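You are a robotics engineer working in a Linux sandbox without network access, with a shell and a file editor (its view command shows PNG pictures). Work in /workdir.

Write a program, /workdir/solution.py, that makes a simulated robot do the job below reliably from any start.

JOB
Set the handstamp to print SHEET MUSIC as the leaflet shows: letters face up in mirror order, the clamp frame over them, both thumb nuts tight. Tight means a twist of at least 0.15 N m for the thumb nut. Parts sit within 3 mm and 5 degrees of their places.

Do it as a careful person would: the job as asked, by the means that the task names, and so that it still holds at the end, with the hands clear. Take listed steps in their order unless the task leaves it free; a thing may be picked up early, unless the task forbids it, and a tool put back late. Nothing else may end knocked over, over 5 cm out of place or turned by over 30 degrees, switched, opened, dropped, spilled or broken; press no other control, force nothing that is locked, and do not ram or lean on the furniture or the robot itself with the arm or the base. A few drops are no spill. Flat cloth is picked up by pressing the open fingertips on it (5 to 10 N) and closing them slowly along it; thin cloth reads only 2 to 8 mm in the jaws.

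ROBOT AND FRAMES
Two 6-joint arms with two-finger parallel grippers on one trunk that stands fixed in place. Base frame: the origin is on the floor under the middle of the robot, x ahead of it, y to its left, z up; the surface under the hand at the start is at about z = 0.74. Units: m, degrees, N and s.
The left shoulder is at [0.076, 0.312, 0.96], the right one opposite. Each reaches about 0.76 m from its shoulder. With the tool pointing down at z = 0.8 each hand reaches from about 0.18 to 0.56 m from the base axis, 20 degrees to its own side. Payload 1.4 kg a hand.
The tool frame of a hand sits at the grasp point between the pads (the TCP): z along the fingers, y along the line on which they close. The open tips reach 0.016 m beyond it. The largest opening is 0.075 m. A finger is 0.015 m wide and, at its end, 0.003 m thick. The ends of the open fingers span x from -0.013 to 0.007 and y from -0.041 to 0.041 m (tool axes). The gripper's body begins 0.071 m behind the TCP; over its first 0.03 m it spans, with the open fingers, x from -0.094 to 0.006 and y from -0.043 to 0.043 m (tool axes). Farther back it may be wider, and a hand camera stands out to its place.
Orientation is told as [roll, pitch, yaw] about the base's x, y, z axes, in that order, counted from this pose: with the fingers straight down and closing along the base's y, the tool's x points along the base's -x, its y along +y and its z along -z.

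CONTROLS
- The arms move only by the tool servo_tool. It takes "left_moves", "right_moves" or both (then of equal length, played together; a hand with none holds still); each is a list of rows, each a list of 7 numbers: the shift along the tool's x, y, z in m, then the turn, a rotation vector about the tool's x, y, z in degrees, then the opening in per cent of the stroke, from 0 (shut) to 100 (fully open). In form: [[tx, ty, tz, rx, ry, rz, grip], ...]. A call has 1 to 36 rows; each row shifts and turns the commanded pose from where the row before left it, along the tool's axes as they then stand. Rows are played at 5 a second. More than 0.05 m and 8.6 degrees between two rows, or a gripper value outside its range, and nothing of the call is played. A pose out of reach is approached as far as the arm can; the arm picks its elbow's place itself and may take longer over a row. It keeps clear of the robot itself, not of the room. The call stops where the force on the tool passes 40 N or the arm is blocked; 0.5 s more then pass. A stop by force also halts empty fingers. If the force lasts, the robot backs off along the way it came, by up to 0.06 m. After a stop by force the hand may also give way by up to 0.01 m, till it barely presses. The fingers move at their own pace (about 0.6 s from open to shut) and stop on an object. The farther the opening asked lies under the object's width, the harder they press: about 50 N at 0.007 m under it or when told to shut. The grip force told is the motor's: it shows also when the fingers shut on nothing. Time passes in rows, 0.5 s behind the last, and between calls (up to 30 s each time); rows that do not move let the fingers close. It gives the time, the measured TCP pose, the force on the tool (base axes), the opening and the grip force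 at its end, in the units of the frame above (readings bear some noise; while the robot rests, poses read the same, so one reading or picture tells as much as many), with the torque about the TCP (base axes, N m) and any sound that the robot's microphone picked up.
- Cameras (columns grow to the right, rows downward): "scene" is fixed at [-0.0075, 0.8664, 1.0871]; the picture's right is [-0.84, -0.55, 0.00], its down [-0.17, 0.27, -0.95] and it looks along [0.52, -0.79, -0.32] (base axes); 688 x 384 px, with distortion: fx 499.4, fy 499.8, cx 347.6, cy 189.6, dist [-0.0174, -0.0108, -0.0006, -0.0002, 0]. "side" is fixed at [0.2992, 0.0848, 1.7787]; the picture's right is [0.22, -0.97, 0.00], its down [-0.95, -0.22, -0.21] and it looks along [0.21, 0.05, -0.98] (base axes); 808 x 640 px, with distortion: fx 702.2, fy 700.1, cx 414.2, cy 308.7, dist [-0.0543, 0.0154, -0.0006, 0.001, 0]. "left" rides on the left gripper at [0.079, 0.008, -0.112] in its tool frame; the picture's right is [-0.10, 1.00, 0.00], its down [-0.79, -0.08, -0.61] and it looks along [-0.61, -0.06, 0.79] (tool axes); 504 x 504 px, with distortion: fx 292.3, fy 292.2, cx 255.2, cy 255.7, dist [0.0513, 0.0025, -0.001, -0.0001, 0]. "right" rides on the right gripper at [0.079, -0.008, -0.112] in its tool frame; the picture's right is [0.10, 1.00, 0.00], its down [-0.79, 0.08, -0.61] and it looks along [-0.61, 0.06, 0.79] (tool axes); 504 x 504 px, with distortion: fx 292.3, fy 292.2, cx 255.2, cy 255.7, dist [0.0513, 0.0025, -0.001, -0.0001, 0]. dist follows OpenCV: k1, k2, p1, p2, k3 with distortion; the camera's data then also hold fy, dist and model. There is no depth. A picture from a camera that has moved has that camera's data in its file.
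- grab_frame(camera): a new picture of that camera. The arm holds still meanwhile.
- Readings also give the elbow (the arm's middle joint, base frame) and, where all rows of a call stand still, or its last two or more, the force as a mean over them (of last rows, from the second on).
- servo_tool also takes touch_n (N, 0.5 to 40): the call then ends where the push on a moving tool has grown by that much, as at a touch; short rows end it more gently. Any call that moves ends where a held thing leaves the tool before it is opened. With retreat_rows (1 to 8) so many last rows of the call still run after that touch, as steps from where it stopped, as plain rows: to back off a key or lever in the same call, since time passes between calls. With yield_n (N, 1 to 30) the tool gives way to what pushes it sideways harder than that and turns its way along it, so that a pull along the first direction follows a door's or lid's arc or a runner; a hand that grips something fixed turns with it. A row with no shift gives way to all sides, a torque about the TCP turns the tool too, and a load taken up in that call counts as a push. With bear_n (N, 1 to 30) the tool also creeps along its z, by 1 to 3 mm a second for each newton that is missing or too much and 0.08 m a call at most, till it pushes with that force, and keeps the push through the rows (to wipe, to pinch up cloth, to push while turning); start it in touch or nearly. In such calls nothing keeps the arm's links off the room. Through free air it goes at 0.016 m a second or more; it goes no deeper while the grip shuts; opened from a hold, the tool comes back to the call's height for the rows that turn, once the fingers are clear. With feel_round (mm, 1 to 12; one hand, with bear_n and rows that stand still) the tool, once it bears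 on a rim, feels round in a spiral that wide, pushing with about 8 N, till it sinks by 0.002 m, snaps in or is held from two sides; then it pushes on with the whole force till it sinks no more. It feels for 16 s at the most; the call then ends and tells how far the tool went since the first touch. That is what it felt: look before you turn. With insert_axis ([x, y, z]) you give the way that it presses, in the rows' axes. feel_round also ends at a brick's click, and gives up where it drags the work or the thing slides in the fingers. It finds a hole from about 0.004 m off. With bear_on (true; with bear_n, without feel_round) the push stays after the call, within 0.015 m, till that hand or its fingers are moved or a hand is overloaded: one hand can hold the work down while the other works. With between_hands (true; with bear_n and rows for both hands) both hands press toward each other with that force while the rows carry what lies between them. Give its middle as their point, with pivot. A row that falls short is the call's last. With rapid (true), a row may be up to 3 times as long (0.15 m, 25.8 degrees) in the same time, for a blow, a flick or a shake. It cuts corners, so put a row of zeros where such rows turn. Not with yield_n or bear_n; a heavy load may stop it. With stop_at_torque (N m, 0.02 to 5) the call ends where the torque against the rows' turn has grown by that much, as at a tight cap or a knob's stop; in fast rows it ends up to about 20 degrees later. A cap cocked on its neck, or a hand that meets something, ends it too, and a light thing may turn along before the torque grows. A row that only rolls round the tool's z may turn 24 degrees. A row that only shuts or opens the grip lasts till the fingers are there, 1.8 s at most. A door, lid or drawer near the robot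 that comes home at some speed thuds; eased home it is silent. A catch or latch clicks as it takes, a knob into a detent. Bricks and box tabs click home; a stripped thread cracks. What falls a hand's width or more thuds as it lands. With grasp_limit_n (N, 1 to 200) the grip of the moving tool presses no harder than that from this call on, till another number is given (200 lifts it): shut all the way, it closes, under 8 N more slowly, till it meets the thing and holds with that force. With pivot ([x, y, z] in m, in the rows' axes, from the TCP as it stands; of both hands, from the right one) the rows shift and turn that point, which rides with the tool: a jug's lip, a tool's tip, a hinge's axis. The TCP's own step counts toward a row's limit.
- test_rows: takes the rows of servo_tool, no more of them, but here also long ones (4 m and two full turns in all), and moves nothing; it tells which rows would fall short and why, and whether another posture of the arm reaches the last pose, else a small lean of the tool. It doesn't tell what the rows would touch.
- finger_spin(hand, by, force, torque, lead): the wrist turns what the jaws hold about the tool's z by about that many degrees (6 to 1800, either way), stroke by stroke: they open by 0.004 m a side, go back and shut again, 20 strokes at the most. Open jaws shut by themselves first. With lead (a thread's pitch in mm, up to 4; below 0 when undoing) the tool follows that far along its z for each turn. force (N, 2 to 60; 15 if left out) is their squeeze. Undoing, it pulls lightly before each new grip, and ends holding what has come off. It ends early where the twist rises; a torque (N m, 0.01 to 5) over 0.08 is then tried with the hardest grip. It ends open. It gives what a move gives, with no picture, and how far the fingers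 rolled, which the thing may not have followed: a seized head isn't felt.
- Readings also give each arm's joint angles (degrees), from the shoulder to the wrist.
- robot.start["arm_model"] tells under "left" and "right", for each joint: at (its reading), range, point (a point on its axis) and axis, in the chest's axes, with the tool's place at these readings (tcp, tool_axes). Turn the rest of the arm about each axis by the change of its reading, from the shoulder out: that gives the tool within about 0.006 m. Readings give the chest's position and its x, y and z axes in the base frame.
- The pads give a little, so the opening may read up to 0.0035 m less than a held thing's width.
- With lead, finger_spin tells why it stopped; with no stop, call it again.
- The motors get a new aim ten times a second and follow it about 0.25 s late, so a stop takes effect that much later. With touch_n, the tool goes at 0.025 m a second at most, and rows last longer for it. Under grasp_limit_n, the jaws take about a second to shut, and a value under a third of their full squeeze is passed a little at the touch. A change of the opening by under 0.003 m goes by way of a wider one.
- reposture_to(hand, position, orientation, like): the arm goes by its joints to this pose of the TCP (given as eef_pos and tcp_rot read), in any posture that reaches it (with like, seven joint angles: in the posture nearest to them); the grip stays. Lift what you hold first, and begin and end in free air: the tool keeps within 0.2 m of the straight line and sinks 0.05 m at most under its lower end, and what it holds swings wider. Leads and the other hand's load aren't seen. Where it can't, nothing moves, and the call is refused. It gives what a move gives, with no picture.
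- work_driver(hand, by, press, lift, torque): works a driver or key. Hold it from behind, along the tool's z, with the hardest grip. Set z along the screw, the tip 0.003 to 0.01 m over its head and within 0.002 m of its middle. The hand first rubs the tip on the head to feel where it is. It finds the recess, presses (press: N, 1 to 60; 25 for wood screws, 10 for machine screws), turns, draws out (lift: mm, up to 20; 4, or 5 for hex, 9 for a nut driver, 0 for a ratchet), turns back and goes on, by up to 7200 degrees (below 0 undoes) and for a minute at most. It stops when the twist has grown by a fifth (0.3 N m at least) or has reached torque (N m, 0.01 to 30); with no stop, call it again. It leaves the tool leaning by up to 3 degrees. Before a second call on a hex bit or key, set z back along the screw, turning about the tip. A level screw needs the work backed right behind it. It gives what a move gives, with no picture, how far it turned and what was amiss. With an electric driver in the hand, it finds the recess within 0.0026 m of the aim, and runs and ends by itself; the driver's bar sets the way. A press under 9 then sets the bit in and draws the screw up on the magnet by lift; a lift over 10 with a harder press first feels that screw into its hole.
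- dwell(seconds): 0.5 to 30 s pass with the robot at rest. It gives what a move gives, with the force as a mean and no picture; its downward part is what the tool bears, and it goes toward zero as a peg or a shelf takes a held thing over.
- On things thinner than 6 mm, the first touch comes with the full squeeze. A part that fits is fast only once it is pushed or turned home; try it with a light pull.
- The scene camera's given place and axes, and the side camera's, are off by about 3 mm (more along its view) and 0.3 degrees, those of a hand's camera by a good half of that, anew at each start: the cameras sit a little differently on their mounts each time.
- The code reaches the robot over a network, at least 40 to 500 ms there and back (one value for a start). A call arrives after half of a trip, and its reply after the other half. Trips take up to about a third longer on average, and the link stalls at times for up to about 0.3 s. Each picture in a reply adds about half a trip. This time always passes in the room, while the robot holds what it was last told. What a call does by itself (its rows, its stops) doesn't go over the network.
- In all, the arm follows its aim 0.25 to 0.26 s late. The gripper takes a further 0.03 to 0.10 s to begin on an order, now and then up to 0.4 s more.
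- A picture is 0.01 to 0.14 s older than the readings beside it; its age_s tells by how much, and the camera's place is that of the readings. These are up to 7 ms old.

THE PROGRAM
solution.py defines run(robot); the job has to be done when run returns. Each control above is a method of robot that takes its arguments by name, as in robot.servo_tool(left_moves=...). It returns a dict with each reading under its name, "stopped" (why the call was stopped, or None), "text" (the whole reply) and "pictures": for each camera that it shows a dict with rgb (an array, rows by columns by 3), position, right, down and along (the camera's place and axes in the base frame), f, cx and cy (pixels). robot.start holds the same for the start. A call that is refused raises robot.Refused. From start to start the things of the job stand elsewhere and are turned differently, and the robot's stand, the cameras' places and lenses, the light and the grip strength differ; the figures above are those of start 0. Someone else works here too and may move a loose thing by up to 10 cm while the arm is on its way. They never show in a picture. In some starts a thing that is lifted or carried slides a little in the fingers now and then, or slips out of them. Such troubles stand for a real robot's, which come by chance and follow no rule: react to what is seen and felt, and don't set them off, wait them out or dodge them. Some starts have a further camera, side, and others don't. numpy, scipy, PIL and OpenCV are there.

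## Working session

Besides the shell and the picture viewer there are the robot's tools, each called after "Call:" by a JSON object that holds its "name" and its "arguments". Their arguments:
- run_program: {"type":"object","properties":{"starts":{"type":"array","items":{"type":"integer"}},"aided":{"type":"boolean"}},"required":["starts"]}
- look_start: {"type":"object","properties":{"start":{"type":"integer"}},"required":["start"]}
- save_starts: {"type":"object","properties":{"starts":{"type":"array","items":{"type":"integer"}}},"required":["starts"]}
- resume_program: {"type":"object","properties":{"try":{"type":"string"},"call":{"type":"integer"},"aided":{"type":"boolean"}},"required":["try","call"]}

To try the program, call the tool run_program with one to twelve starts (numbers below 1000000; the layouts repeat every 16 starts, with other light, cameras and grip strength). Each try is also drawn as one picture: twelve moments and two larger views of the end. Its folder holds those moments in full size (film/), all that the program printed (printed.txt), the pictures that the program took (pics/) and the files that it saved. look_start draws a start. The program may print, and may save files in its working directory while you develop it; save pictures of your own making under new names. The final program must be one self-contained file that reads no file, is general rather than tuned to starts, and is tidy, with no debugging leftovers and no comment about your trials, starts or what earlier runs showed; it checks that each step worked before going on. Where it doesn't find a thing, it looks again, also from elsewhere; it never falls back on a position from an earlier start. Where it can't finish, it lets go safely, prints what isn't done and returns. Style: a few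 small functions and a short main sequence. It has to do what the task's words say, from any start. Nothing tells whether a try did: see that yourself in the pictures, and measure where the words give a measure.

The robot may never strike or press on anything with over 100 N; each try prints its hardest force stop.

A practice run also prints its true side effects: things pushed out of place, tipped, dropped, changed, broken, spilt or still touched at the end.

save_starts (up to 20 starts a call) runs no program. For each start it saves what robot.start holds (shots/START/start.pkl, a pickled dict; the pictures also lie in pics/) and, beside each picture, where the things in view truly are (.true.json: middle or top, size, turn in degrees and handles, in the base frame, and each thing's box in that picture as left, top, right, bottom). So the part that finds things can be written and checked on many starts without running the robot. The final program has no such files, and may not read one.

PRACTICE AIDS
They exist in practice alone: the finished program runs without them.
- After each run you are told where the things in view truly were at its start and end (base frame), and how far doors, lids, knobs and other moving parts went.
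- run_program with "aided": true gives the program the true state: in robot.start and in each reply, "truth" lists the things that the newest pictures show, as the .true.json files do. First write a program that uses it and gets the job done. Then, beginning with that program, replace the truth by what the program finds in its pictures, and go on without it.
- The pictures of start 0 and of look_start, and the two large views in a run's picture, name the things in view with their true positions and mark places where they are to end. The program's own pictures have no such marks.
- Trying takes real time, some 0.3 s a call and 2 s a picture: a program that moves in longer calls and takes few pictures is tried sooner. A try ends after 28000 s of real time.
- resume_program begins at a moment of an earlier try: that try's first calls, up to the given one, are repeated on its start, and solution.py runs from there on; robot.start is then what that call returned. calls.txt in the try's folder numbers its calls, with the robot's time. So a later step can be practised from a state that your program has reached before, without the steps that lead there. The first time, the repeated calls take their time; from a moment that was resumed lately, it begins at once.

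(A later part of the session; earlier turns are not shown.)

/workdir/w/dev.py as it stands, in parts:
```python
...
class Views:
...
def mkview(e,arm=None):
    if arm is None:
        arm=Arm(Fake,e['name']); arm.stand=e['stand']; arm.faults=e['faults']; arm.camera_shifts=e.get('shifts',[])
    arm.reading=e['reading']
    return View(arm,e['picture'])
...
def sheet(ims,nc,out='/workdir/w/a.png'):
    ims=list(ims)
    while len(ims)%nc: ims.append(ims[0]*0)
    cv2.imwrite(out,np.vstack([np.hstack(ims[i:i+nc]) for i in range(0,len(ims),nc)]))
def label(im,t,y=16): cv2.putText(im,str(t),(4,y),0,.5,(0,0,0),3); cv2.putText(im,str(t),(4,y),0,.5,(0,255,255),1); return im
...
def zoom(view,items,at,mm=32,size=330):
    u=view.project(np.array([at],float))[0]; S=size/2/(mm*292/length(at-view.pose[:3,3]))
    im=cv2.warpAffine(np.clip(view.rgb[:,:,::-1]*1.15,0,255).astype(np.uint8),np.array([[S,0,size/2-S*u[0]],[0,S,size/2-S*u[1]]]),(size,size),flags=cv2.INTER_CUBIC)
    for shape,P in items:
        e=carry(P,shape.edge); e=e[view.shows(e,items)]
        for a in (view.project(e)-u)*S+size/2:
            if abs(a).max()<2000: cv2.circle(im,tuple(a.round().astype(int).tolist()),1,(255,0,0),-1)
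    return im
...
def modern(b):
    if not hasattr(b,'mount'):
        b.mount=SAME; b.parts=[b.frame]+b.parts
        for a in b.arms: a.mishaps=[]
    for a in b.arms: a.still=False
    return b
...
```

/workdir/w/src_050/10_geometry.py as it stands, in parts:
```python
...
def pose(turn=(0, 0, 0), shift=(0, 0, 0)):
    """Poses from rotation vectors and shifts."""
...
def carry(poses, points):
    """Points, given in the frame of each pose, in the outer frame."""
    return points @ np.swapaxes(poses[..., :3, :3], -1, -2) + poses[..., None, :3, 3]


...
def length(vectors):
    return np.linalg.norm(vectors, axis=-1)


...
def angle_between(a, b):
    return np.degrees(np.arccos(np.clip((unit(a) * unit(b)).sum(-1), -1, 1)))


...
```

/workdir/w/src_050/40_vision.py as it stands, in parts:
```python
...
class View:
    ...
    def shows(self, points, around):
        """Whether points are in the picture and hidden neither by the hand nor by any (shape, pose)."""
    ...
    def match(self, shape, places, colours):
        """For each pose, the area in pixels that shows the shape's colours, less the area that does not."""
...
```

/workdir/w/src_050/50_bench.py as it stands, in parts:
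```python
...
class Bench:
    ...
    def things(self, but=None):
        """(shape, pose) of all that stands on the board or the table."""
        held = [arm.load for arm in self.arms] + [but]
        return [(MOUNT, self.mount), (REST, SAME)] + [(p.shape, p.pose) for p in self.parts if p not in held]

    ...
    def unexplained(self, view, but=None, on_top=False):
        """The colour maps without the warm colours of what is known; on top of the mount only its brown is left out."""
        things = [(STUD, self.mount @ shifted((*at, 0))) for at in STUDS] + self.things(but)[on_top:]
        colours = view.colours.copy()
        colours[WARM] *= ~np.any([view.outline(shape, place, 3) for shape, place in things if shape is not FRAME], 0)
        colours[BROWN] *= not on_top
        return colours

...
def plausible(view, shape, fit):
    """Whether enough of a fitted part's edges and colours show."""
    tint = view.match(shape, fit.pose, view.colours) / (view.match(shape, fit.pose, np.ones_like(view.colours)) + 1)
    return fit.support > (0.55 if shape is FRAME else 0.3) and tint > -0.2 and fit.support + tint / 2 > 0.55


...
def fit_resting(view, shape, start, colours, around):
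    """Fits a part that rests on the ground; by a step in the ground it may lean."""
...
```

Call:
{"name": "run_program", "arguments": {"starts": [37,38,39,40,42,43,44,45,46,49,50,52]}}

```text
start 37: the program ran to its end; ended at 2065 s after 841 calls; force stops 0; side effects: none; picture: runs/050_start37/film.png
truly, at the start (base frame, m): letter s block middle [0.406, -0.359, 0.765], turned 116.0 degrees; letter h block middle [0.306, 0.209, 0.758], turned 162.0 degrees; letter e block middle [0.584, -0.273, 0.765], turned 57.0 degrees; letter e block middle [0.372, -0.083, 0.758], turned -146.0 degrees; letter t block middle [0.61, 0.299, 0.765], turned -25.0 degrees; letter m block middle [0.671, 0.064, 0.758], turned 30.0 degrees; letter u block middle [0.44, -0.216, 0.765], turned -13.0 degrees; letter s block middle [0.341, 0.058, 0.758], turned -79.0 degrees; letter i block middle [0.421, 0.271, 0.765], turned 164.0 degrees; letter c block middle [0.461, -0.353, 0.765], turned 62.0 degrees; clamp frame middle [0.587, 0.0, 0.764], turned -90.0 degrees; thumb nut middle [0.564, 0.222, 0.754], turned -52.0 degrees; thumb nut middle [0.399, 0.039, 0.754], turned 45.0 degrees; address label middle [0.426, 0.355, 0.605], turned -90.0 degrees; stamp mount middle [0.485, 0.0, 0.768], turned -90.0 degrees; stamp project board middle [0.515, 0.0, 0.743], turned -90.0 degrees
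truly, at the end (base frame, m): letter s block middle [0.5, -0.047, 0.779], turned 90.0 degrees; letter h block middle [0.5, -0.025, 0.779], turned 90.0 degrees; letter e block middle [0.5, -0.004, 0.779], turned -90.0 degrees; letter e block middle [0.5, 0.018, 0.779], turned -90.0 degrees; letter t block middle [0.5, 0.039, 0.779], turned -90.0 degrees; letter m block middle [0.46, -0.047, 0.779], turned -90.0 degrees; letter u block middle [0.46, -0.026, 0.779], turned -90.0 degrees; letter s block middle [0.46, -0.004, 0.779], turned -90.0 degrees; letter i block middle [0.46, 0.017, 0.779], turned 90.0 degrees; letter c block middle [0.46, 0.039, 0.779], turned -90.0 degrees; clamp frame middle [0.48, -0.004, 0.774], turned -90.0 degrees; thumb nut middle [0.48, -0.096, 0.784], turned 2.0 degrees; thumb nut middle [0.479, 0.088, 0.784], turned 21.0 degrees; closet door middle [0.227, -0.816, 1.056], slid to 0.88 (shut 0.0, open 0.88); pink t-shirt middle [0.539, -0.575, 0.775], its own corners (two of the hem, then the upper outer ends) [[0.458, -0.571, 0.742], [0.534, -0.552, 0.741], [0.555, -0.674, 0.741], [0.478, -0.502, 0.743]], the middle of its top edge [0.63, -0.628, 0.742], 17% lying open
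truly, parts that move: closet door slides from 0 (shut) to 880 (open) mm: 880 at the start, 880 to 880 on the way, 880 at the end
c521 v89 2166s fastening the left nut: it lies otherwise than it did

start 38: the program ran to its end; ended at 2502 s after 1140 calls; force stops 0; side effects: none; picture: runs/050_start38/film.png
truly, at the start (base frame, m): letter s block middle [0.466, 0.037, 0.765], turned -5.0 degrees; letter h block middle [0.563, 0.348, 0.765], turned 55.0 degrees; letter e block middle [0.447, -0.17, 0.765], turned 80.0 degrees; letter e block middle [0.521, 0.283, 0.765], turned 76.0 degrees; letter t block middle [0.616, 0.502, 0.749], turned -48.0 degrees; letter m block middle [0.711, 0.316, 0.758], turned -95.0 degrees; letter u block middle [0.577, -0.218, 0.765], turned 14.0 degrees; letter s block middle [0.484, -0.291, 0.749], turned -173.0 degrees; letter i block middle [0.683, 0.359, 0.765], turned 27.0 degrees; letter c block middle [0.403, 0.134, 0.751], turned -100.0 degrees; clamp frame middle [0.637, 0.1, 0.764], turned -90.0 degrees; thumb nut middle [0.59, 0.256, 0.754], turned 85.0 degrees; thumb nut middle [0.725, 0.128, 0.747], turned 103.0 degrees; stamp mount middle [0.535, 0.1, 0.768], turned -90.0 degrees; stamp project board middle [0.565, 0.1, 0.743], turned -90.0 degrees; address label middle [0.476, 0.455, 0.605], turned -90.0 degrees
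truly, at the end (base frame, m): letter s block middle [0.549, 0.058, 0.779], turned -91.0 degrees; letter h block middle [0.549, 0.079, 0.779], turned 89.0 degrees; letter e block middle [0.55, 0.122, 0.779], turned -91.0 degrees; letter e block middle [0.55, 0.1, 0.779], turned -91.0 degrees; letter t block middle [0.55, 0.144, 0.779], turned -91.0 degrees; letter m block middle [0.509, 0.059, 0.779], turned -91.0 degrees; letter u block middle [0.51, 0.08, 0.779], turned -91.0 degrees; letter s block middle [0.51, 0.102, 0.779], turned 89.0 degrees; letter i block middle [0.511, 0.123, 0.779], turned 89.0 degrees; letter c block middle [0.511, 0.144, 0.779], turned -91.0 degrees; clamp frame middle [0.529, 0.1, 0.774], turned -91.0 degrees; thumb nut middle [0.532, 0.193, 0.784], turned 21.0 degrees; thumb nut middle [0.528, 0.009, 0.784], turned -7.0 degrees; closet door middle [0.277, -0.716, 1.056], slid to 0.88 (shut 0.0, open 0.88); pink t-shirt middle [0.589, -0.475, 0.775], its own corners (two of the hem, then the upper outer ends) [[0.508, -0.471, 0.742], [0.584, -0.452, 0.741], [0.605, -0.574, 0.741], [0.528, -0.402, 0.743]], the middle of its top edge [0.68, -0.528, 0.742], 17% lying open
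truly, parts that move: closet door slides from 0 (shut) to 880 (open) mm: 880 at the start, 880 to 880 on the way, 880 at the end; pink mailer left inner wall turns from 90 (shut) to 0 (open) degrees: 0 at the start, 0 to 0 on the way, 0 at the end
c195 v45 793s setting the letter E: it slipped out of the fingers
c260 v53 992s setting the letter E: the fingers did not get hold of it
c313 v61 1164s setting the letter E: it does not lie where it did
c366 v71 1407s setting the letter E: it lies otherwise than it did
c584 v98 2176s setting the letter S: it did not go into its pocket
c781 v127 2916s fastening the left nut: it lies otherwise than it did

start 39: the program ran to its end; ended at 1788 s after 845 calls; force stops 0; side effects: none; picture: runs/050_start39/film.png
truly, at the start (base frame, m): letter s block middle [0.364, -0.066, 0.758], turned 151.0 degrees; letter h block middle [0.587, 0.389, 0.765], turned 174.0 degrees; letter e block middle [0.625, -0.051, 0.765], turned 15.0 degrees; letter e block middle [0.392, 0.538, 0.758], turned 136.0 degrees; letter t block middle [0.508, 0.316, 0.765], turned 145.0 degrees; letter m block middle [0.328, 0.451, 0.758], turned -23.0 degrees; letter u block middle [0.486, -0.018, 0.765], turned 20.0 degrees; letter s block middle [0.607, -0.14, 0.765], turned -145.0 degrees; letter i block middle [0.684, 0.389, 0.749], turned -158.0 degrees; letter c block middle [0.315, 0.151, 0.758], turned -51.0 degrees; clamp frame middle [0.587, 0.15, 0.764], turned -90.0 degrees; thumb nut middle [0.617, 0.306, 0.754], turned 169.0 degrees; thumb nut middle [0.413, 0.184, 0.754], turned -25.0 degrees; stamp mount middle [0.485, 0.15, 0.768], turned -90.0 degrees; stamp project board middle [0.515, 0.15, 0.743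], turned -90.0 degrees; frame rest middle [0.587, 0.15, 0.754], turned -90.0 degrees
truly, at the end (base frame, m): letter s block middle [0.46, 0.146, 0.779], turned -90.0 degrees; letter h block middle [0.499, 0.125, 0.779], turned -90.0 degrees; letter e block middle [0.499, 0.146, 0.779], turned -90.0 degrees; letter e block middle [0.499, 0.168, 0.779], turned -90.0 degrees; letter t block middle [0.499, 0.189, 0.779], turned -90.0 degrees; letter m block middle [0.46, 0.103, 0.779], turned -90.0 degrees; letter u block middle [0.46, 0.125, 0.779], turned -90.0 degrees; letter s block middle [0.499, 0.103, 0.779], turned -90.0 degrees; letter i block middle [0.46, 0.168, 0.779], turned -90.0 degrees; letter c block middle [0.46, 0.189, 0.779], turned -90.0 degrees; clamp frame middle [0.479, 0.146, 0.774], turned -89.0 degrees; thumb nut middle [0.48, 0.054, 0.784], turned 111.0 degrees; thumb nut middle [0.479, 0.238, 0.784], turned -104.0 degrees; closet door middle [0.227, -0.666, 1.056], slid to 0.88 (shut 0.0, open 0.88); pink t-shirt middle [0.539, -0.425, 0.775], its own corners (two of the hem, then the upper outer ends) [[0.458, -0.421, 0.742], [0.534, -0.402, 0.741], [0.555, -0.524, 0.741], [0.478, -0.352, 0.743]], the middle of its top edge [0.63, -0.478, 0.742], 17% lying open
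truly, parts that move: closet door slides from 0 (shut) to 880 (open) mm: 880 at the start, 880 to 880 on the way, 880 at the end; pink mailer left inner wall turns from 90 (shut) to 0 (open) degrees: 0 at the start, 0 to 0 on the way, 0 at the end
c392 v76 1361s setting the letter I: the fingers did not get hold of it

start 40: the program ran to its end; ended at 635 s after 256 calls; force stops 0; side effects: none; picture: runs/050_start40/film.png
truly, at the start (base frame, m): letter s block middle [0.517, -0.336, 0.749], turned -78.0 degrees; letter h block middle [0.495, 0.198, 0.765], turned 58.0 degrees; letter e block middle [0.71, -0.009, 0.758], turned -56.0 degrees; letter e block middle [0.472, 0.297, 0.765], turned 32.0 degrees; letter t block middle [0.659, 0.345, 0.765], turned 7.0 degrees; letter m block middle [0.584, 0.403, 0.765], turned 60.0 degrees; letter u block middle [0.712, 0.076, 0.758], turned 133.0 degrees; letter s block middle [0.384, 0.129, 0.758], turned 20.0 degrees; letter i block middle [0.605, 0.267, 0.765], turned 174.0 degrees; letter c block middle [0.449, -0.221, 0.765], turned 11.0 degrees; clamp frame middle [0.637, 0.05, 0.764], turned -90.0 degrees; thumb nut middle [0.439, 0.239, 0.751], turned 113.0 degrees; thumb nut middle [0.554, -0.307, 0.754], turned -4.0 degrees; stamp mount middle [0.535, 0.05, 0.768], turned -90.0 degrees; stamp project board middle [0.565, 0.05, 0.743], turned -90.0 degrees; pink t-shirt middle [0.589, -0.525, 0.775], its own corners (two of the hem, then the upper outer ends) [[0.508, -0.521, 0.742], [0.584, -0.502, 0.741], [0.605, -0.624, 0.741], [0.528, -0.452, 0.743]], the middle of its top edge [0.68, -0.578, 0.742], 17% lying open
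truly, at the end (base frame, m): letter s block middle [0.517, -0.336, 0.749], turned -78.0 degrees; letter h block middle [0.554, 0.025, 0.779], turned -90.0 degrees; letter e block middle [0.71, -0.009, 0.758], turned -56.0 degrees; letter e block middle [0.472, 0.297, 0.765], turned 32.0 degrees; letter t block middle [0.659, 0.345, 0.765], turned 7.0 degrees; letter m block middle [0.584, 0.403, 0.765], turned 60.0 degrees; letter u block middle [0.712, 0.076, 0.758], turned 133.0 degrees; letter s block middle [0.554, 0.004, 0.779], turned 89.0 degrees; letter i block middle [0.605, 0.267, 0.765], turned 174.0 degrees; letter c block middle [0.449, -0.221, 0.765], turned 11.0 degrees; clamp frame middle [0.637, 0.05, 0.764], turned -90.0 degrees; thumb nut middle [0.438, 0.239, 0.751], turned 115.0 degrees; thumb nut middle [0.554, -0.307, 0.754], turned -4.0 degrees; closet door middle [0.277, -0.766, 1.056], slid to 0.88 (shut 0.0, open 0.88); pink t-shirt middle [0.589, -0.525, 0.775], its own corners (two of the hem, then the upper outer ends) [[0.508, -0.521, 0.742], [0.584, -0.502, 0.741], [0.605, -0.624, 0.741], [0.528, -0.452, 0.743]], the middle of its top edge [0.68, -0.578, 0.742], 17% lying open
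truly, parts that move: closet door slides from 0 (shut) to 880 (open) mm: 880 at the start, 880 to 880 on the way, 880 at the end
c183 v44 898s setting the letter E: it does not lie where it did
c189 v46 927s setting the letter E: it does not lie where it did
c195 v48 954s setting the letter E: it does not lie where it did
c202 v50 981s setting the letter E: it does not lie where it did
c208 v52 1012s setting the letter E: it does not lie where it did
c214 v54 1035s setting the letter E: it does not lie where it did
c220 v56 1067s setting the letter E: it does not lie where it did
c226 v58 1098s setting the letter E: it does not lie where it did
c232 v60 1128s setting the letter E: it does not lie where it did
c239 v62 1155s setting the letter E: it does not lie where it did
c245 v64 1183s setting the letter E: it does not lie where it did
c248 v65 1202s setting the letter E: it lies otherwise than it did
c254 v67 1225s setting the letter E: it does not lie where it did
c254 v67 1225s Stopped: setting the letter E does not succeed. Not done: setting the letter E, setting the letter E, setting the letter T, setting the letter M, setting the letter U, setting the letter S, setting the letter I, setting the letter C, proofreading, putting the frame on, fastening the left nut, fastening the right nut.

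start 42: the program ran to its end; ended at 2259 s after 869 calls; force stops 0; side effects: none; picture: runs/050_start42/film.png
truly, at the start (base frame, m): letter s block middle [0.448, -0.061, 0.765], turned 13.0 degrees; letter h block middle [0.683, 0.357, 0.751], turned 65.0 degrees; letter e block middle [0.41, -0.199, 0.765], turned 100.0 degrees; letter e block middle [0.351, 0.126, 0.758], turned -27.0 degrees; letter t block middle [0.41, 0.486, 0.765], turned 46.0 degrees; letter m block middle [0.305, 0.309, 0.758], turned -72.0 degrees; letter u block middle [0.55, -0.176, 0.765], turned -116.0 degrees; letter s block middle [0.382, 0.033, 0.758], turned 170.0 degrees; letter i block middle [0.423, 0.419, 0.765], turned -57.0 degrees; letter c block middle [0.473, -0.253, 0.758], turned -39.0 degrees; clamp frame middle [0.587, 0.15, 0.764], turned -90.0 degrees; thumb nut middle [0.48, 0.53, 0.747], turned -167.0 degrees; thumb nut middle [0.407, -0.112, 0.754], turned -133.0 degrees; stamp mount middle [0.485, 0.15, 0.768], turned -90.0 degrees; stamp project board middle [0.515, 0.15, 0.743], turned -90.0 degrees; pink t-shirt middle [0.539, -0.425, 0.775], its own corners (two of the hem, then the upper outer ends) [[0.458, -0.421, 0.742], [0.534, -0.402, 0.741], [0.555, -0.524, 0.741], [0.478, -0.352, 0.743]], the middle of its top edge [0.63, -0.478, 0.742], 17% lying open
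truly, at the end (base frame, m): letter s block middle [0.5, 0.106, 0.779], turned -90.0 degrees; letter h block middle [0.5, 0.128, 0.779], turned 90.0 degrees; letter e block middle [0.5, 0.149, 0.779], turned -90.0 degrees; letter e block middle [0.5, 0.171, 0.779], turned -90.0 degrees; letter t block middle [0.5, 0.192, 0.779], turned -90.0 degrees; letter m block middle [0.46, 0.106, 0.779], turned -90.0 degrees; letter u block middle [0.46, 0.128, 0.779], turned -90.0 degrees; letter s block middle [0.46, 0.149, 0.779], turned -90.0 degrees; letter i block middle [0.46, 0.17, 0.779], turned -90.0 degrees; letter c block middle [0.46, 0.192, 0.779], turned -90.0 degrees; clamp frame middle [0.48, 0.148, 0.774], turned -90.0 degrees; thumb nut middle [0.48, 0.057, 0.784], turned -87.0 degrees; thumb nut middle [0.48, 0.241, 0.784], turned -150.0 degrees; closet door middle [0.227, -0.666, 1.056], slid to 0.88 (shut 0.0, open 0.88); pink t-shirt middle [0.539, -0.425, 0.775], its own corners (two of the hem, then the upper outer ends) [[0.458, -0.421, 0.742], [0.534, -0.402, 0.741], [0.555, -0.524, 0.741], [0.478, -0.352, 0.743]], the middle of its top edge [0.63, -0.478, 0.742], 17% lying open
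truly, parts that move: closet door slides from 0 (shut) to 880 (open) mm: 880 at the start, 880 to 880 on the way, 880 at the end
c167 v42 904s setting the letter H: it does not lie where it did
c170 v43 930s setting the letter H: it lies otherwise than it did
c555 v100 2344s fastening the left nut: the fingers did not get hold of it

start 43: the program ran to its end; ended at 1368 s after 561 calls; force stops 0; side effects: none; picture: runs/050_start43/film.png
truly, at the start (base frame, m): letter s block middle [0.509, -0.307, 0.765], turned -20.0 degrees; letter h block middle [0.668, 0.209, 0.758], turned -22.0 degrees; letter e block middle [0.331, -0.028, 0.758], turned 98.0 degrees; letter e block middle [0.452, 0.198, 0.765], turned 7.0 degrees; letter t block middle [0.574, 0.15, 0.765], turned -158.0 degrees; letter m block middle [0.673, 0.126, 0.749], turned 52.0 degrees; letter u block middle [0.661, -0.211, 0.758], turned -54.0 degrees; letter s block middle [0.475, -0.408, 0.765], turned -132.0 degrees; letter i block middle [0.457, 0.25, 0.765], turned -108.0 degrees; letter c block middle [0.373, -0.308, 0.749], turned -100.0 degrees; clamp frame middle [0.587, -0.05, 0.764], turned -90.0 degrees; thumb nut middle [0.397, -0.002, 0.754], turned 110.0 degrees; thumb nut middle [0.405, -0.172, 0.754], turned -72.0 degrees; stamp mount middle [0.485, -0.05, 0.768], turned -90.0 degrees; stamp project board middle [0.515, -0.05, 0.743], turned -90.0 degrees; frame rest middle [0.587, -0.05, 0.754], turned -90.0 degrees
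truly, at the end (base frame, m): letter s block middle [0.502, -0.095, 0.779], turned 89.0 degrees; letter h block middle [0.503, -0.074, 0.779], turned -90.0 degrees; letter e block middle [0.503, -0.052, 0.779], turned -90.0 degrees; letter e block middle [0.502, -0.031, 0.779], turned -90.0 degrees; letter t block middle [0.503, -0.009, 0.779], turned -90.0 degrees; letter m block middle [0.463, -0.095, 0.779], turned -90.0 degrees; letter u block middle [0.661, -0.211, 0.758], turned -54.0 degrees; letter s block middle [0.474, -0.409, 0.765], turned -132.0 degrees; letter i block middle [0.457, 0.249, 0.765], turned -108.0 degrees; letter c block middle [0.435, 0.151, 0.765], turned -179.0 degrees; clamp frame middle [0.587, -0.051, 0.764], turned -90.0 degrees; thumb nut middle [0.397, -0.002, 0.754], turned 110.0 degrees; thumb nut middle [0.405, -0.172, 0.754], turned -72.0 degrees; closet door middle [0.227, -0.866, 1.056], slid to 0.88 (shut 0.0, open 0.88); pink t-shirt middle [0.539, -0.625, 0.775], its own corners (two of the hem, then the upper outer ends) [[0.458, -0.621, 0.742], [0.534, -0.602, 0.741], [0.555, -0.724, 0.741], [0.478, -0.552, 0.743]], the middle of its top edge [0.63, -0.678, 0.742], 17% lying open
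truly, parts that move: closet door slides from 0 (shut) to 880 (open) mm: 880 at the start, 880 to 880 on the way, 880 at the end
c394 v77 1560s setting the letter U: it does not lie where it did
c430 v84 1731s setting the letter U: it does not lie where it did
c495 v104 1954s setting the letter U: it does not lie where it did
c501 v106 1980s setting the letter U: it does not lie where it did
c509 v108 2012s setting the letter U: it does not lie where it did
c515 v110 2040s setting the letter U: it does not lie where it did
c521 v112 2067s setting the letter U: it does not lie where it did
c527 v114 2095s setting the letter U: it does not lie where it did
c534 v116 2123s setting the letter U: it does not lie where it did
c540 v118 2149s setting the letter U: it does not lie where it did
c546 v120 2176s setting the letter U: it does not lie where it did
c552 v122 2205s setting the letter U: it does not lie where it did
c559 v124 2233s setting the letter U: it does not lie where it did
c559 v124 2233s Stopped: setting the letter U does not succeed. Not done: setting the letter U, setting the letter S, setting the letter I, setting the letter C, proofreading, putting the frame on, fastening the left nut, fastening the right nut.

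start 44: the program ran to its end; ended at 2171 s after 973 calls; force stops 0; side effects: none; picture: runs/050_start44/film.png
truly, at the start (base frame, m): letter s block middle [0.485, -0.26, 0.765], turned -176.0 degrees; letter h block middle [0.57, 0.348, 0.765], turned -79.0 degrees; letter e block middle [0.421, -0.095, 0.749], turned -52.0 degrees; letter e block middle [0.446, 0.338, 0.765], turned 18.0 degrees; letter t block middle [0.41, 0.221, 0.751], turned -71.0 degrees; letter m block middle [0.63, 0.259, 0.765], turned 169.0 degrees; letter u block middle [0.388, -0.326, 0.758], turned -29.0 degrees; letter s block middle [0.402, 0.096, 0.751], turned 117.0 degrees; letter i block middle [0.437, 0.388, 0.758], turned 102.0 degrees; letter c block middle [0.455, -0.384, 0.758], turned 145.0 degrees; clamp frame middle [0.637, 0.0, 0.764], turned -90.0 degrees; thumb nut middle [0.596, 0.178, 0.754], turned 83.0 degrees; thumb nut middle [0.715, -0.107, 0.747], turned -106.0 degrees; stamp mount middle [0.535, 0.0, 0.768], turned -90.0 degrees; stamp project board middle [0.565, 0.0, 0.743], turned -90.0 degrees; pink t-shirt middle [0.589, -0.575, 0.775], its own corners (two of the hem, then the upper outer ends) [[0.508, -0.571, 0.742], [0.584, -0.552, 0.741], [0.605, -0.674, 0.741], [0.528, -0.502, 0.743]], the middle of its top edge [0.68, -0.628, 0.742], 17% lying open
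truly, at the end (base frame, m): letter s block middle [0.547, -0.05, 0.779], turned 90.0 degrees; letter h block middle [0.547, -0.029, 0.779], turned -90.0 degrees; letter e block middle [0.547, 0.014, 0.779], turned -90.0 degrees; letter e block middle [0.547, -0.007, 0.779], turned -90.0 degrees; letter t block middle [0.547, 0.036, 0.779], turned -90.0 degrees; letter m block middle [0.507, -0.05, 0.779], turned -90.0 degrees; letter u block middle [0.507, -0.029, 0.779], turned -90.0 degrees; letter s block middle [0.507, -0.007, 0.779], turned -90.0 degrees; letter i block middle [0.507, 0.014, 0.779], turned -91.0 degrees; letter c block middle [0.508, 0.036, 0.779], turned -90.0 degrees; clamp frame middle [0.527, -0.007, 0.774], turned -90.0 degrees; thumb nut middle [0.528, 0.085, 0.784], turned -106.0 degrees; thumb nut middle [0.527, -0.099, 0.784], turned -120.0 degrees; closet door middle [0.277, -0.816, 1.056], slid to 0.88 (shut 0.0, open 0.88)
truly, parts that move: closet door slides from 0 (shut) to 880 (open) mm: 880 at the start, 880 to 880 on the way, 880 at the end
c315 v60 1159s setting the letter T: it lies otherwise than it did
c645 v104 2302s fastening the left nut: it lies otherwise than it did
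c824 v129 3175s fastening the right nut: it lies otherwise than it did
c827 v130 3191s fastening the right nut: it lies otherwise than it did

start 45: the program ran to its end; ended at 2098 s after 919 calls; force stops 0; side effects: none; picture: runs/050_start45/film.png
truly, at the start (base frame, m): letter s block middle [0.589, -0.076, 0.765], turned -139.0 degrees; letter h block middle [0.495, 0.431, 0.765], turned -142.0 degrees; letter e block middle [0.67, -0.167, 0.758], turned 105.0 degrees; letter e block middle [0.363, 0.07, 0.749], turned -8.0 degrees; letter t block middle [0.305, 0.424, 0.758], turned -53.0 degrees; letter m block middle [0.623, 0.253, 0.765], turned 180.0 degrees; letter u block middle [0.332, 0.073, 0.758], turned -27.0 degrees; letter s block middle [0.461, -0.118, 0.765], turned -61.0 degrees; letter i block middle [0.463, 0.369, 0.765], turned 22.0 degrees; letter c block middle [0.547, -0.244, 0.765], turned 69.0 degrees; clamp frame middle [0.587, 0.1, 0.764], turned -90.0 degrees; thumb nut middle [0.338, 0.261, 0.747], turned 1.0 degrees; thumb nut middle [0.643, -0.047, 0.748], turned -80.0 degrees; stamp mount middle [0.485, 0.1, 0.768], turned -90.0 degrees; stamp project board middle [0.515, 0.1, 0.743], turned -90.0 degrees; frame rest middle [0.587, 0.1, 0.754], turned -90.0 degrees
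truly, at the end (base frame, m): letter s block middle [0.458, 0.101, 0.779], turned -91.0 degrees; letter h block middle [0.498, 0.078, 0.779], turned -91.0 degrees; letter e block middle [0.498, 0.1, 0.779], turned -91.0 degrees; letter e block middle [0.499, 0.121, 0.779], turned -91.0 degrees; letter t block middle [0.499, 0.143, 0.779], turned -91.0 degrees; letter m block middle [0.457, 0.058, 0.779], turned -91.0 degrees; letter u block middle [0.458, 0.079, 0.779], turned -91.0 degrees; letter s block middle [0.497, 0.057, 0.779], turned -91.0 degrees; letter i block middle [0.459, 0.122, 0.779], turned 89.0 degrees; letter c block middle [0.459, 0.143, 0.779], turned -91.0 degrees; clamp frame middle [0.478, 0.1, 0.774], turned -91.0 degrees; thumb nut middle [0.48, 0.192, 0.784], turned 5.0 degrees; thumb nut middle [0.477, 0.008, 0.784], turned -153.0 degrees; closet door middle [0.227, -0.716, 1.056], slid to 0.88 (shut 0.0, open 0.88); pink t-shirt middle [0.539, -0.475, 0.775], its own corners (two of the hem, then the upper outer ends) [[0.458, -0.471, 0.742], [0.534, -0.452, 0.741], [0.555, -0.574, 0.741], [0.478, -0.402, 0.743]], the middle of its top edge [0.63, -0.528, 0.742], 17% lying open
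truly, parts that move: closet door slides from 0 (shut) to 880 (open) mm: 880 at the start, 880 to 880 on the way, 880 at the end
c357 v71 1354s setting the letter U: it lies otherwise than it did
c721 v123 2938s fastening the right nut: the fingers did not get hold of it

start 46: the program ran to its end; ended at 2184 s after 1005 calls; force stops 2, the hardest at 40 N; side effects: none; picture: runs/050_start46/film.png
truly, at the start (base frame, m): letter s block middle [0.396, -0.066, 0.758], turned 177.0 degrees; letter h block middle [0.486, 0.477, 0.749], turned -160.0 degrees; letter e block middle [0.522, -0.122, 0.765], turned -126.0 degrees; letter e block middle [0.417, -0.016, 0.758], turned -42.0 degrees; letter t block middle [0.721, 0.216, 0.758], turned 146.0 degrees; letter m block middle [0.45, 0.325, 0.765], turned 69.0 degrees; letter u block middle [0.608, -0.057, 0.765], turned 154.0 degrees; letter s block middle [0.629, -0.241, 0.765], turned -108.0 degrees; letter i block middle [0.416, 0.104, 0.758], turned 156.0 degrees; letter c block middle [0.469, -0.222, 0.765], turned -62.0 degrees; clamp frame middle [0.637, 0.1, 0.764], turned -90.0 degrees; thumb nut middle [0.695, 0.379, 0.75], turned -14.0 degrees; thumb nut middle [0.325, -0.055, 0.747], turned -173.0 degrees; stamp mount middle [0.535, 0.1, 0.768], turned -90.0 degrees; stamp project board middle [0.565, 0.1, 0.743], turned -90.0 degrees; frame rest middle [0.637, 0.1, 0.754], turned -90.0 degrees
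truly, at the end (base frame, m): letter s block middle [0.511, 0.101, 0.779], turned -92.0 degrees; letter h block middle [0.55, 0.078, 0.779], turned 88.0 degrees; letter e block middle [0.551, 0.099, 0.779], turned -91.0 degrees; letter e block middle [0.552, 0.121, 0.779], turned -92.0 degrees; letter t block middle [0.552, 0.143, 0.779], turned -91.0 degrees; letter m block middle [0.51, 0.058, 0.779], turned -91.0 degrees; letter u block middle [0.51, 0.079, 0.779], turned -91.0 degrees; letter s block middle [0.55, 0.057, 0.779], turned -91.0 degrees; letter i block middle [0.512, 0.122, 0.779], turned -91.0 degrees; letter c block middle [0.512, 0.144, 0.779], turned -91.0 degrees; clamp frame middle [0.53, 0.1, 0.774], turned -91.0 degrees; thumb nut middle [0.534, 0.192, 0.784], turned -125.0 degrees; thumb nut middle [0.529, 0.008, 0.784], turned -26.0 degrees; closet door middle [0.277, -0.716, 1.056], slid to 0.88 (shut 0.0, open 0.88); pink t-shirt middle [0.589, -0.475, 0.775], its own corners (two of the hem, then the upper outer ends) [[0.508, -0.471, 0.742], [0.584, -0.452, 0.741], [0.605, -0.574, 0.741], [0.528, -0.402, 0.743]], the middle of its top edge [0.68, -0.528, 0.742], 17% lying open
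truly, parts that move: closet door slides from 0 (shut) to 880 (open) mm: 880 at the start, 880 to 880 on the way, 880 at the end
c791 v128 3100s fastening the right nut: it lies otherwise than it did

start 49: the program ran to its end; ended at 826 s after 367 calls; force stops 0; side effects: none; picture: runs/050_start49/film.png
truly, at the start (base frame, m): letter s block middle [0.342, 0.037, 0.758], turned 118.0 degrees; letter h block middle [0.524, 0.247, 0.765], turned -23.0 degrees; letter e block middle [0.378, -0.035, 0.758], turned 10.0 degrees; letter e block middle [0.707, -0.005, 0.758], turned 106.0 degrees; letter t block middle [0.623, 0.335, 0.765], turned 88.0 degrees; letter m block middle [0.396, 0.277, 0.758], turned -44.0 degrees; letter u block middle [0.574, -0.258, 0.765], turned 118.0 degrees; letter s block middle [0.648, -0.316, 0.765], turned -177.0 degrees; letter i block middle [0.371, 0.194, 0.758], turned 88.0 degrees; letter c block middle [0.501, -0.146, 0.765], turned -35.0 degrees; clamp frame middle [0.637, 0.0, 0.764], turned -90.0 degrees; thumb nut middle [0.517, 0.366, 0.751], turned -169.0 degrees; thumb nut middle [0.507, -0.355, 0.754], turned 75.0 degrees; stamp mount middle [0.535, 0.0, 0.768], turned -90.0 degrees; address label middle [0.476, 0.355, 0.605], turned -90.0 degrees; stamp project board middle [0.565, 0.0, 0.743], turned -90.0 degrees
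truly, at the end (base frame, m): letter s block middle [0.342, 0.037, 0.758], turned 118.0 degrees; letter h block middle [0.553, -0.023, 0.779], turned -91.0 degrees; letter e block middle [0.378, -0.035, 0.758], turned 10.0 degrees; letter e block middle [0.553, -0.001, 0.779], turned -90.0 degrees; letter t block middle [0.623, 0.335, 0.765], turned 88.0 degrees; letter m block middle [0.396, 0.277, 0.758], turned -44.0 degrees; letter u block middle [0.574, -0.258, 0.765], turned 118.0 degrees; letter s block middle [0.553, -0.044, 0.779], turned -91.0 degrees; letter i block middle [0.371, 0.194, 0.758], turned 88.0 degrees; letter c block middle [0.501, -0.146, 0.765], turned -35.0 degrees; clamp frame middle [0.637, 0.0, 0.764], turned -90.0 degrees; thumb nut middle [0.517, 0.366, 0.751], turned -169.0 degrees; thumb nut middle [0.507, -0.355, 0.754], turned 75.0 degrees; closet door middle [0.277, -0.816, 1.056], slid to 0.88 (shut 0.0, open 0.88)
truly, parts that move: closet door slides from 0 (shut) to 880 (open) mm: 880 at the start, 880 to 880 on the way, 880 at the end
c244 v55 1007s setting the letter E: it does not lie where it did
c254 v57 1039s setting the letter E: it does not lie where it did
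c264 v59 1075s setting the letter E: it does not lie where it did
c274 v61 1111s setting the letter E: it does not lie where it did
c284 v63 1141s setting the letter E: it does not lie where it did
c295 v65 1173s setting the letter E: it does not lie where it did
c305 v67 1205s setting the letter E: it does not lie where it did
c315 v69 1234s setting the letter E: it does not lie where it did
c325 v71 1270s setting the letter E: it does not lie where it did
c335 v73 1312s setting the letter E: it does not lie where it did
c345 v75 1367s setting the letter E: it does not lie where it did
c355 v77 1416s setting the letter E: it does not lie where it did
c365 v79 1456s setting the letter E: it does not lie where it did
c365 v79 1456s Stopped: setting the letter E does not succeed. Not done: setting the letter E, setting the letter T, setting the letter M, setting the letter U, setting the letter S, setting the letter I, setting the letter C, proofreading, putting the frame on, fastening the left nut, fastening the right nut.

start 50: the program ran to its end; ended at 1927 s after 902 calls; force stops 0; side effects: none; picture: runs/050_start50/film.png
truly, at the start (base frame, m): letter s block middle [0.582, -0.159, 0.765], turned 156.0 degrees; letter h block middle [0.415, 0.326, 0.765], turned 65.0 degrees; letter e block middle [0.409, -0.203, 0.765], turned 135.0 degrees; letter e block middle [0.373, 0.084, 0.758], turned 72.0 degrees; letter t block middle [0.287, 0.144, 0.758], turned -145.0 degrees; letter m block middle [0.69, 0.269, 0.749], turned 144.0 degrees; letter u block middle [0.472, -0.177, 0.765], turned 75.0 degrees; letter s block middle [0.518, -0.231, 0.765], turned 91.0 degrees; letter i block middle [0.483, 0.363, 0.765], turned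 -107.0 degrees; letter c block middle [0.606, -0.247, 0.765], turned -76.0 degrees; clamp frame middle [0.587, 0.05, 0.764], turned -90.0 degrees; thumb nut middle [0.537, 0.398, 0.754], turned -104.0 degrees; thumb nut middle [0.575, -0.101, 0.754], turned -136.0 degrees; stamp mount middle [0.485, 0.05, 0.768], turned -90.0 degrees; stamp project board middle [0.515, 0.05, 0.743], turned -90.0 degrees; frame rest middle [0.587, 0.05, 0.754], turned -90.0 degrees
truly, at the end (base frame, m): letter s block middle [0.499, 0.004, 0.779], turned -90.0 degrees; letter h block middle [0.5, 0.025, 0.779], turned 90.0 degrees; letter e block middle [0.5, 0.046, 0.779], turned -90.0 degrees; letter e block middle [0.5, 0.068, 0.779], turned -91.0 degrees; letter t block middle [0.5, 0.09, 0.779], turned -90.0 degrees; letter m block middle [0.46, 0.004, 0.779], turned -90.0 degrees; letter u block middle [0.46, 0.025, 0.779], turned -90.0 degrees; letter s block middle [0.46, 0.047, 0.779], turned -90.0 degrees; letter i block middle [0.46, 0.069, 0.779], turned -90.0 degrees; letter c block middle [0.46, 0.09, 0.779], turned -90.0 degrees; clamp frame middle [0.48, 0.046, 0.774], turned -91.0 degrees; thumb nut middle [0.479, -0.045, 0.784], turned 96.0 degrees; thumb nut middle [0.48, 0.139, 0.784], turned 86.0 degrees; closet door middle [0.227, -0.766, 1.056], slid to 0.88 (shut 0.0, open 0.88); pink t-shirt middle [0.539, -0.525, 0.775], its own corners (two of the hem, then the upper outer ends) [[0.458, -0.521, 0.742], [0.534, -0.502, 0.741], [0.555, -0.624, 0.741], [0.478, -0.452, 0.743]], the middle of its top edge [0.63, -0.578, 0.742], 17% lying open
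truly, parts that move: closet door slides from 0 (shut) to 880 (open) mm: 880 at the start, 880 to 880 on the way, 880 at the end

start 52: the program ran to its end; ended at 1109 s after 599 calls; force stops 0; side effects: none; picture: runs/050_start52/film.png
truly, at the start (base frame, m): letter s block middle [0.401, 0.038, 0.758], turned 23.0 degrees; letter h block middle [0.456, 0.359, 0.765], turned -54.0 degrees; letter e block middle [0.451, -0.147, 0.765], turned 89.0 degrees; letter e block middle [0.404, 0.326, 0.758], turned -9.0 degrees; letter t block middle [0.667, 0.466, 0.765], turned -23.0 degrees; letter m block middle [0.476, 0.55, 0.765], turned -69.0 degrees; letter u block middle [0.385, 0.217, 0.758], turned -83.0 degrees; letter s block middle [0.504, -0.206, 0.758], turned -153.0 degrees; letter i block middle [0.459, 0.188, 0.765], turned -170.0 degrees; letter c block middle [0.642, -0.016, 0.765], turned 75.0 degrees; clamp frame middle [0.637, 0.2, 0.764], turned -90.0 degrees; thumb nut middle [0.436, 0.486, 0.75], turned 90.0 degrees; thumb nut middle [0.696, 0.019, 0.748], turned -42.0 degrees; closet door middle [0.277, -0.616, 1.056], slid to 0.88 (shut 0.0, open 0.88); pink t-shirt middle [0.589, -0.375, 0.775], its own corners (two of the hem, then the upper outer ends) [[0.508, -0.37, 0.742], [0.584, -0.352, 0.741], [0.605, -0.473, 0.741], [0.528, -0.302, 0.743]], the middle of its top edge [0.681, -0.428, 0.742], 17% lying open; stamp mount middle [0.535, 0.2, 0.768], turned -90.0 degrees
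truly, at the end (base frame, m): letter s block middle [0.552, 0.154, 0.779], turned 90.0 degrees; letter h block middle [0.552, 0.175, 0.779], turned 90.0 degrees; letter e block middle [0.552, 0.197, 0.779], turned -90.0 degrees; letter e block middle [0.552, 0.218, 0.779], turned -90.0 degrees; letter t block middle [0.551, 0.239, 0.779], turned -90.0 degrees; letter m block middle [0.512, 0.154, 0.779], turned -90.0 degrees; letter u block middle [0.512, 0.175, 0.779], turned -90.0 degrees; letter s block middle [0.512, 0.197, 0.779], turned 90.0 degrees; letter i block middle [0.512, 0.218, 0.779], turned -90.0 degrees; letter c block middle [0.511, 0.239, 0.779], turned -90.0 degrees; clamp frame middle [0.532, 0.196, 0.774], turned -90.0 degrees; thumb nut middle [0.436, 0.486, 0.75], turned 90.0 degrees; thumb nut middle [0.696, 0.019, 0.748], turned -42.0 degrees; closet door middle [0.277, -0.616, 1.056], slid to 0.88 (shut 0.0, open 0.88)
truly, parts that move: closet door slides from 0 (shut) to 880 (open) mm: 880 at the start, 880 to 880 on the way, 880 at the end
c522 v95 1880s fastening the left nut: it does not lie where it did
c528 v97 1901s fastening the left nut: it does not lie where it did
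c534 v99 1922s fastening the left nut: it does not lie where it did
c540 v101 1943s fastening the left nut: it does not lie where it did
c546 v103 1961s fastening the left nut: it does not lie where it did
c553 v105 1983s fastening the left nut: it does not lie where it did
c560 v107 2004s fastening the left nut: it does not lie where it did
c566 v109 2026s fastening the left nut: it does not lie where it did
c572 v111 2047s fastening the left nut: it does not lie where it did
c578 v113 2065s fastening the left nut: it does not lie where it did
c585 v115 2084s fastening the left nut: it does not lie where it did
c591 v117 2103s fastening the left nut: it does not lie where it did
c597 v119 2123s fastening the left nut: it does not lie where it did
c597 v119 2123s Stopped: fastening the left nut does not succeed. Not done: fastening the left nut, fastening the right nut.
```

```bash
cd /workdir
for n in 40 43 49 52; do echo == $n; grep -B3 -m2 "does not lie where" runs/050_start$n/log.txt | cut -c1-150; tail -6 runs/050_start$n/log.txt | cut -c1-130; done; cat w/t62.py
```

```text
== 40
c174 v42 855s fetch BLOCK E [176. -61.  11.] up1.00 
c174 v42 857s take right BLOCK E [176. -61.  11.] up1.00 sl59c sk-28 
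c183 v44 897s   weak mount 0.35 [-0.1 -0.2 -0.1 -0.9 -0.8  2.1]
c183 v44 898s setting the letter E: it does not lie where it did
c183 v44 901s fetch BLOCK E [176. -57.  12.] up1.00 
c183 v44 903s take right BLOCK E [176. -57.  12.] up1.00 sl59c sk-28 
c189 v46 927s setting the letter E: it does not lie where it did
c248 v65 1205s fetch BLOCK E [179. -51.   9.] up1.00 
c248 v65 1206s take right BLOCK E [179. -51.   9.] up1.00 sl59c sk-31 
c254 v67 1225s   weak mount 0.32 [-0.   0.  -0.  -6.2 -0.7 -0.2]
c254 v67 1225s setting the letter E: it does not lie where it did
c254 v67 1225s Stopped: setting the letter E does not succeed. Not done: setting the letter E, setting the letter E, setting the l
== end call 256 t 635.2 cpu 116
== 43
setting the letter U | f[102   0] n[ -82 -123] b[ 175 -158] n[-89  49] b[-112 -262] b[  -7 -367] I[-28 302]
c385 v74 1517s fetch BLOCK None [  -7. -367.    2.] up-0.57 
c385 v74 1518s take right BLOCK None [  -7. -367.    2.] up-0.57 sl22c sk0 
c394 v77 1560s setting the letter U: it does not lie where it did
--
c404 v79 1608s set_down [-50. 200.  18.] up1.00 sl58c sk2 
c418 v81 1672s fetch BLOCK None [ 175. -158.    7.] up-0.69 
c418 v81 1674s take right BLOCK None [ 175. -158.    7.] up-0.69 sl32c sk-0 
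c430 v84 1731s setting the letter U: it does not lie where it did
c546 v120 2176s take right BLOCK U [ 176. -164.   10.] up1.00 sl18b sk-15 
c552 v122 2205s setting the letter U: it does not lie where it did
c552 v122 2205s take right BLOCK U [ 176. -164.    9.] up1.00 sl16b sk-16 
c559 v124 2233s setting the letter U: it does not lie where it did
c559 v124 2233s Stopped: setting the letter U does not succeed. Not done: setting the letter U, setting the letter S, setting the 
== end call 561 t 1367.4 cpu 185
== 49
setting the letter E | f[102   0] C[ -33 -149] E[-155  -36] S[-192   36] n[ -28 -357] U[  38 -260] I[-166  192] n[-20 371] b[-139  278] b[ 95 335]
c235 v53 976s take left BLOCK E [-155.  -36.   12.] up1.00 sl20b sk0 
c239 v54 992s   weak mount 0.38 [ 0.2 -0.1 -0.4 -1.6 -1.2  0.2]
c244 v55 1007s setting the letter E: it does not lie where it did
c244 v55 1008s take left BLOCK E [-158.  -36.   12.] up1.00 sl15b sk0 
c249 v56 1023s   weak mount 0.34 [ 0.  -0.1 -0.1 -2.3 -1.2  0.3]
c254 v57 1039s setting the letter E: it does not lie where it did
c355 v77 1416s setting the letter E: it does not lie where it did
c355 v77 1416s take left BLOCK E [-155.  -37.    8.] up1.00 sl18b sk-2 
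c360 v78 1436s   weak mount 0.24 [-0.1  0.3  0.2 -4.8  1.   3.5]
c365 v79 1456s setting the letter E: it does not lie where it did
c365 v79 1456s Stopped: setting the letter E does not succeed. Not done: setting the letter E, setting the letter T, setting the l
== end call 367 t 826.1 cpu 64
== 52
== step12 call 516 t 950.4 cpu 88
fastening the left nut | n[ 161 -183] n[-102  289]
c516 v93 1860s take left NUT None [-102.  289.    2.] up0.75 sl37c sk-0 
c522 v95 1880s fastening the left nut: it does not lie where it did
c522 v95 1881s take left NUT None [-102.  284.    4.] up0.73 sl38c sk0 
c528 v97 1901s fastening the left nut: it does not lie where it did
c585 v115 2084s take left NUT None [-102.  285.    6.] up0.73 sl38c sk-0 
c591 v117 2103s fastening the left nut: it does not lie where it did
c591 v117 2103s take left NUT None [-102.  285.    6.] up0.72 sl39c sk-1 
c597 v119 2123s fastening the left nut: it does not lie where it did
c597 v119 2123s Stopped: fastening the left nut does not succeed. Not done: fastening the left nut, fastening the right nut.
== end call 599 t 1109.4 cpu 136
import sys
from dev import *
# pairs of (run, view, point): zoom with known parts overlaid
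ims=[]
for run,ks,at in eval(sys.argv[1]):
    V=Views(run)
    for k in ks:
        e=V[k]; v=mkview(e); b=e['bench']
        items=[(p.shape,p.pose) for p in b.parts if length(p.at-at)<60 and p is not v.arm.load]
        ims.append(label(zoom(v,items,np.array(at,float),float(sys.argv[2]) if len(sys.argv)>2 else 45,320),f"{run[4:]} {k} c{e['call']}"))
sheet(ims,4)
```

```bash
cd /workdir/w; cat > t82.py <<'E'
from dev import *
ims=[]
for run,ks,at in [('050_start40',(42,43,44,45),(176,-57,12)),('050_start43',(81,120,121,122),(176,-164,10)),('050_start49',(53,54,55,56),(-156,-36,11)),('050_start52',(93,94,95,96),(-102,285,4))]:
    V=Views(run)
    for k in ks:
        e=V[k]; v=mkview(e); b=modern(e['bench']); v.mount=b.mount
        p=min(b.parts,key=lambda p:length(p.at-at)); around=b.things(p); col=b.unexplained(v,p,True)
        fit=fit_resting(v,p.shape,p.pose,col,around)
        tint=v.match(p.shape,fit.pose,v.colours)/(v.match(p.shape,fit.pose,np.ones_like(v.colours))+1)
        t=f"s{fit.support:.2f} t{tint:.2f} {plausible(v,p.shape,fit)}"
        print(run,k,t,'shown %.2f'%v.shows(carry(p.pose,p.shape.edge),around).mean(),fit.pose[:3,3].round(1),'ang %.0f d %.0f'%(angle_between(v.pose[:3,3]-p.at,Z),length(v.pose[:3,3]-p.at)))
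        ims.append(label(label(zoom(v,[(p.shape,fit.pose)],np.array(at,float),36,300),f"{run[4:]} {k}"),t,34))
sheet(ims,4)
E
OMP_NUM_THREADS=1 python3 t82.py
```

```text
050_start40 42 s0.41 t0.12 False shown 0.81 [176.8 -50.8  10.2] ang 56 d 175
050_start40 43 s0.51 t0.10 True shown 1.00 [175.5 -57.   11.8] ang 26 d 234
050_start40 44 s0.39 t0.19 False shown 0.93 [179.4 -51.2   9.2] ang 59 d 175
050_start40 45 s0.51 t0.10 True shown 1.00 [175.5 -57.7  12.5] ang 26 d 235
050_start43 81 s0.13 t0.29 False shown 1.00 [ 173.2 -162.1    6.5] ang 45 d 189
050_start43 120 s0.23 t-0.14 False shown 1.00 [ 176.9 -155.3    9.9] ang 20 d 220
050_start43 121 s0.53 t0.33 True shown 1.00 [ 176.2 -163.8    9.5] ang 26 d 237
050_start43 122 s0.18 t-0.10 False shown 1.00 [ 177.  -154.9    9.3] ang 22 d 220
050_start49 53 s0.42 t0.01 False shown 1.00 [-156.8  -34.5   11. ] ang 8 d 204
050_start49 54 s0.61 t0.57 True shown 1.00 [-157.6  -35.9   11.5] ang 32 d 233
050_start49 55 s0.42 t0.13 False shown 1.00 [-156.8  -34.6   11.2] ang 14 d 209
050_start49 56 s0.63 t0.55 True shown 1.00 [-157.2  -35.8   11. ] ang 32 d 236
050_start52 93 s0.13 t-0.63 False shown 1.00 [-101.3  285.3    2.6] ang 49 d 185
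050_start52 94 s0.61 t0.89 True shown 1.00 [-102.1  284.3    3.6] ang 26 d 227
050_start52 95 s0.20 t-0.70 False shown 1.00 [-103.4  285.     4.3] ang 50 d 183
050_start52 96 s0.64 t0.91 True shown 1.00 [-102.3  284.6    4.2] ang 26 d 226
```

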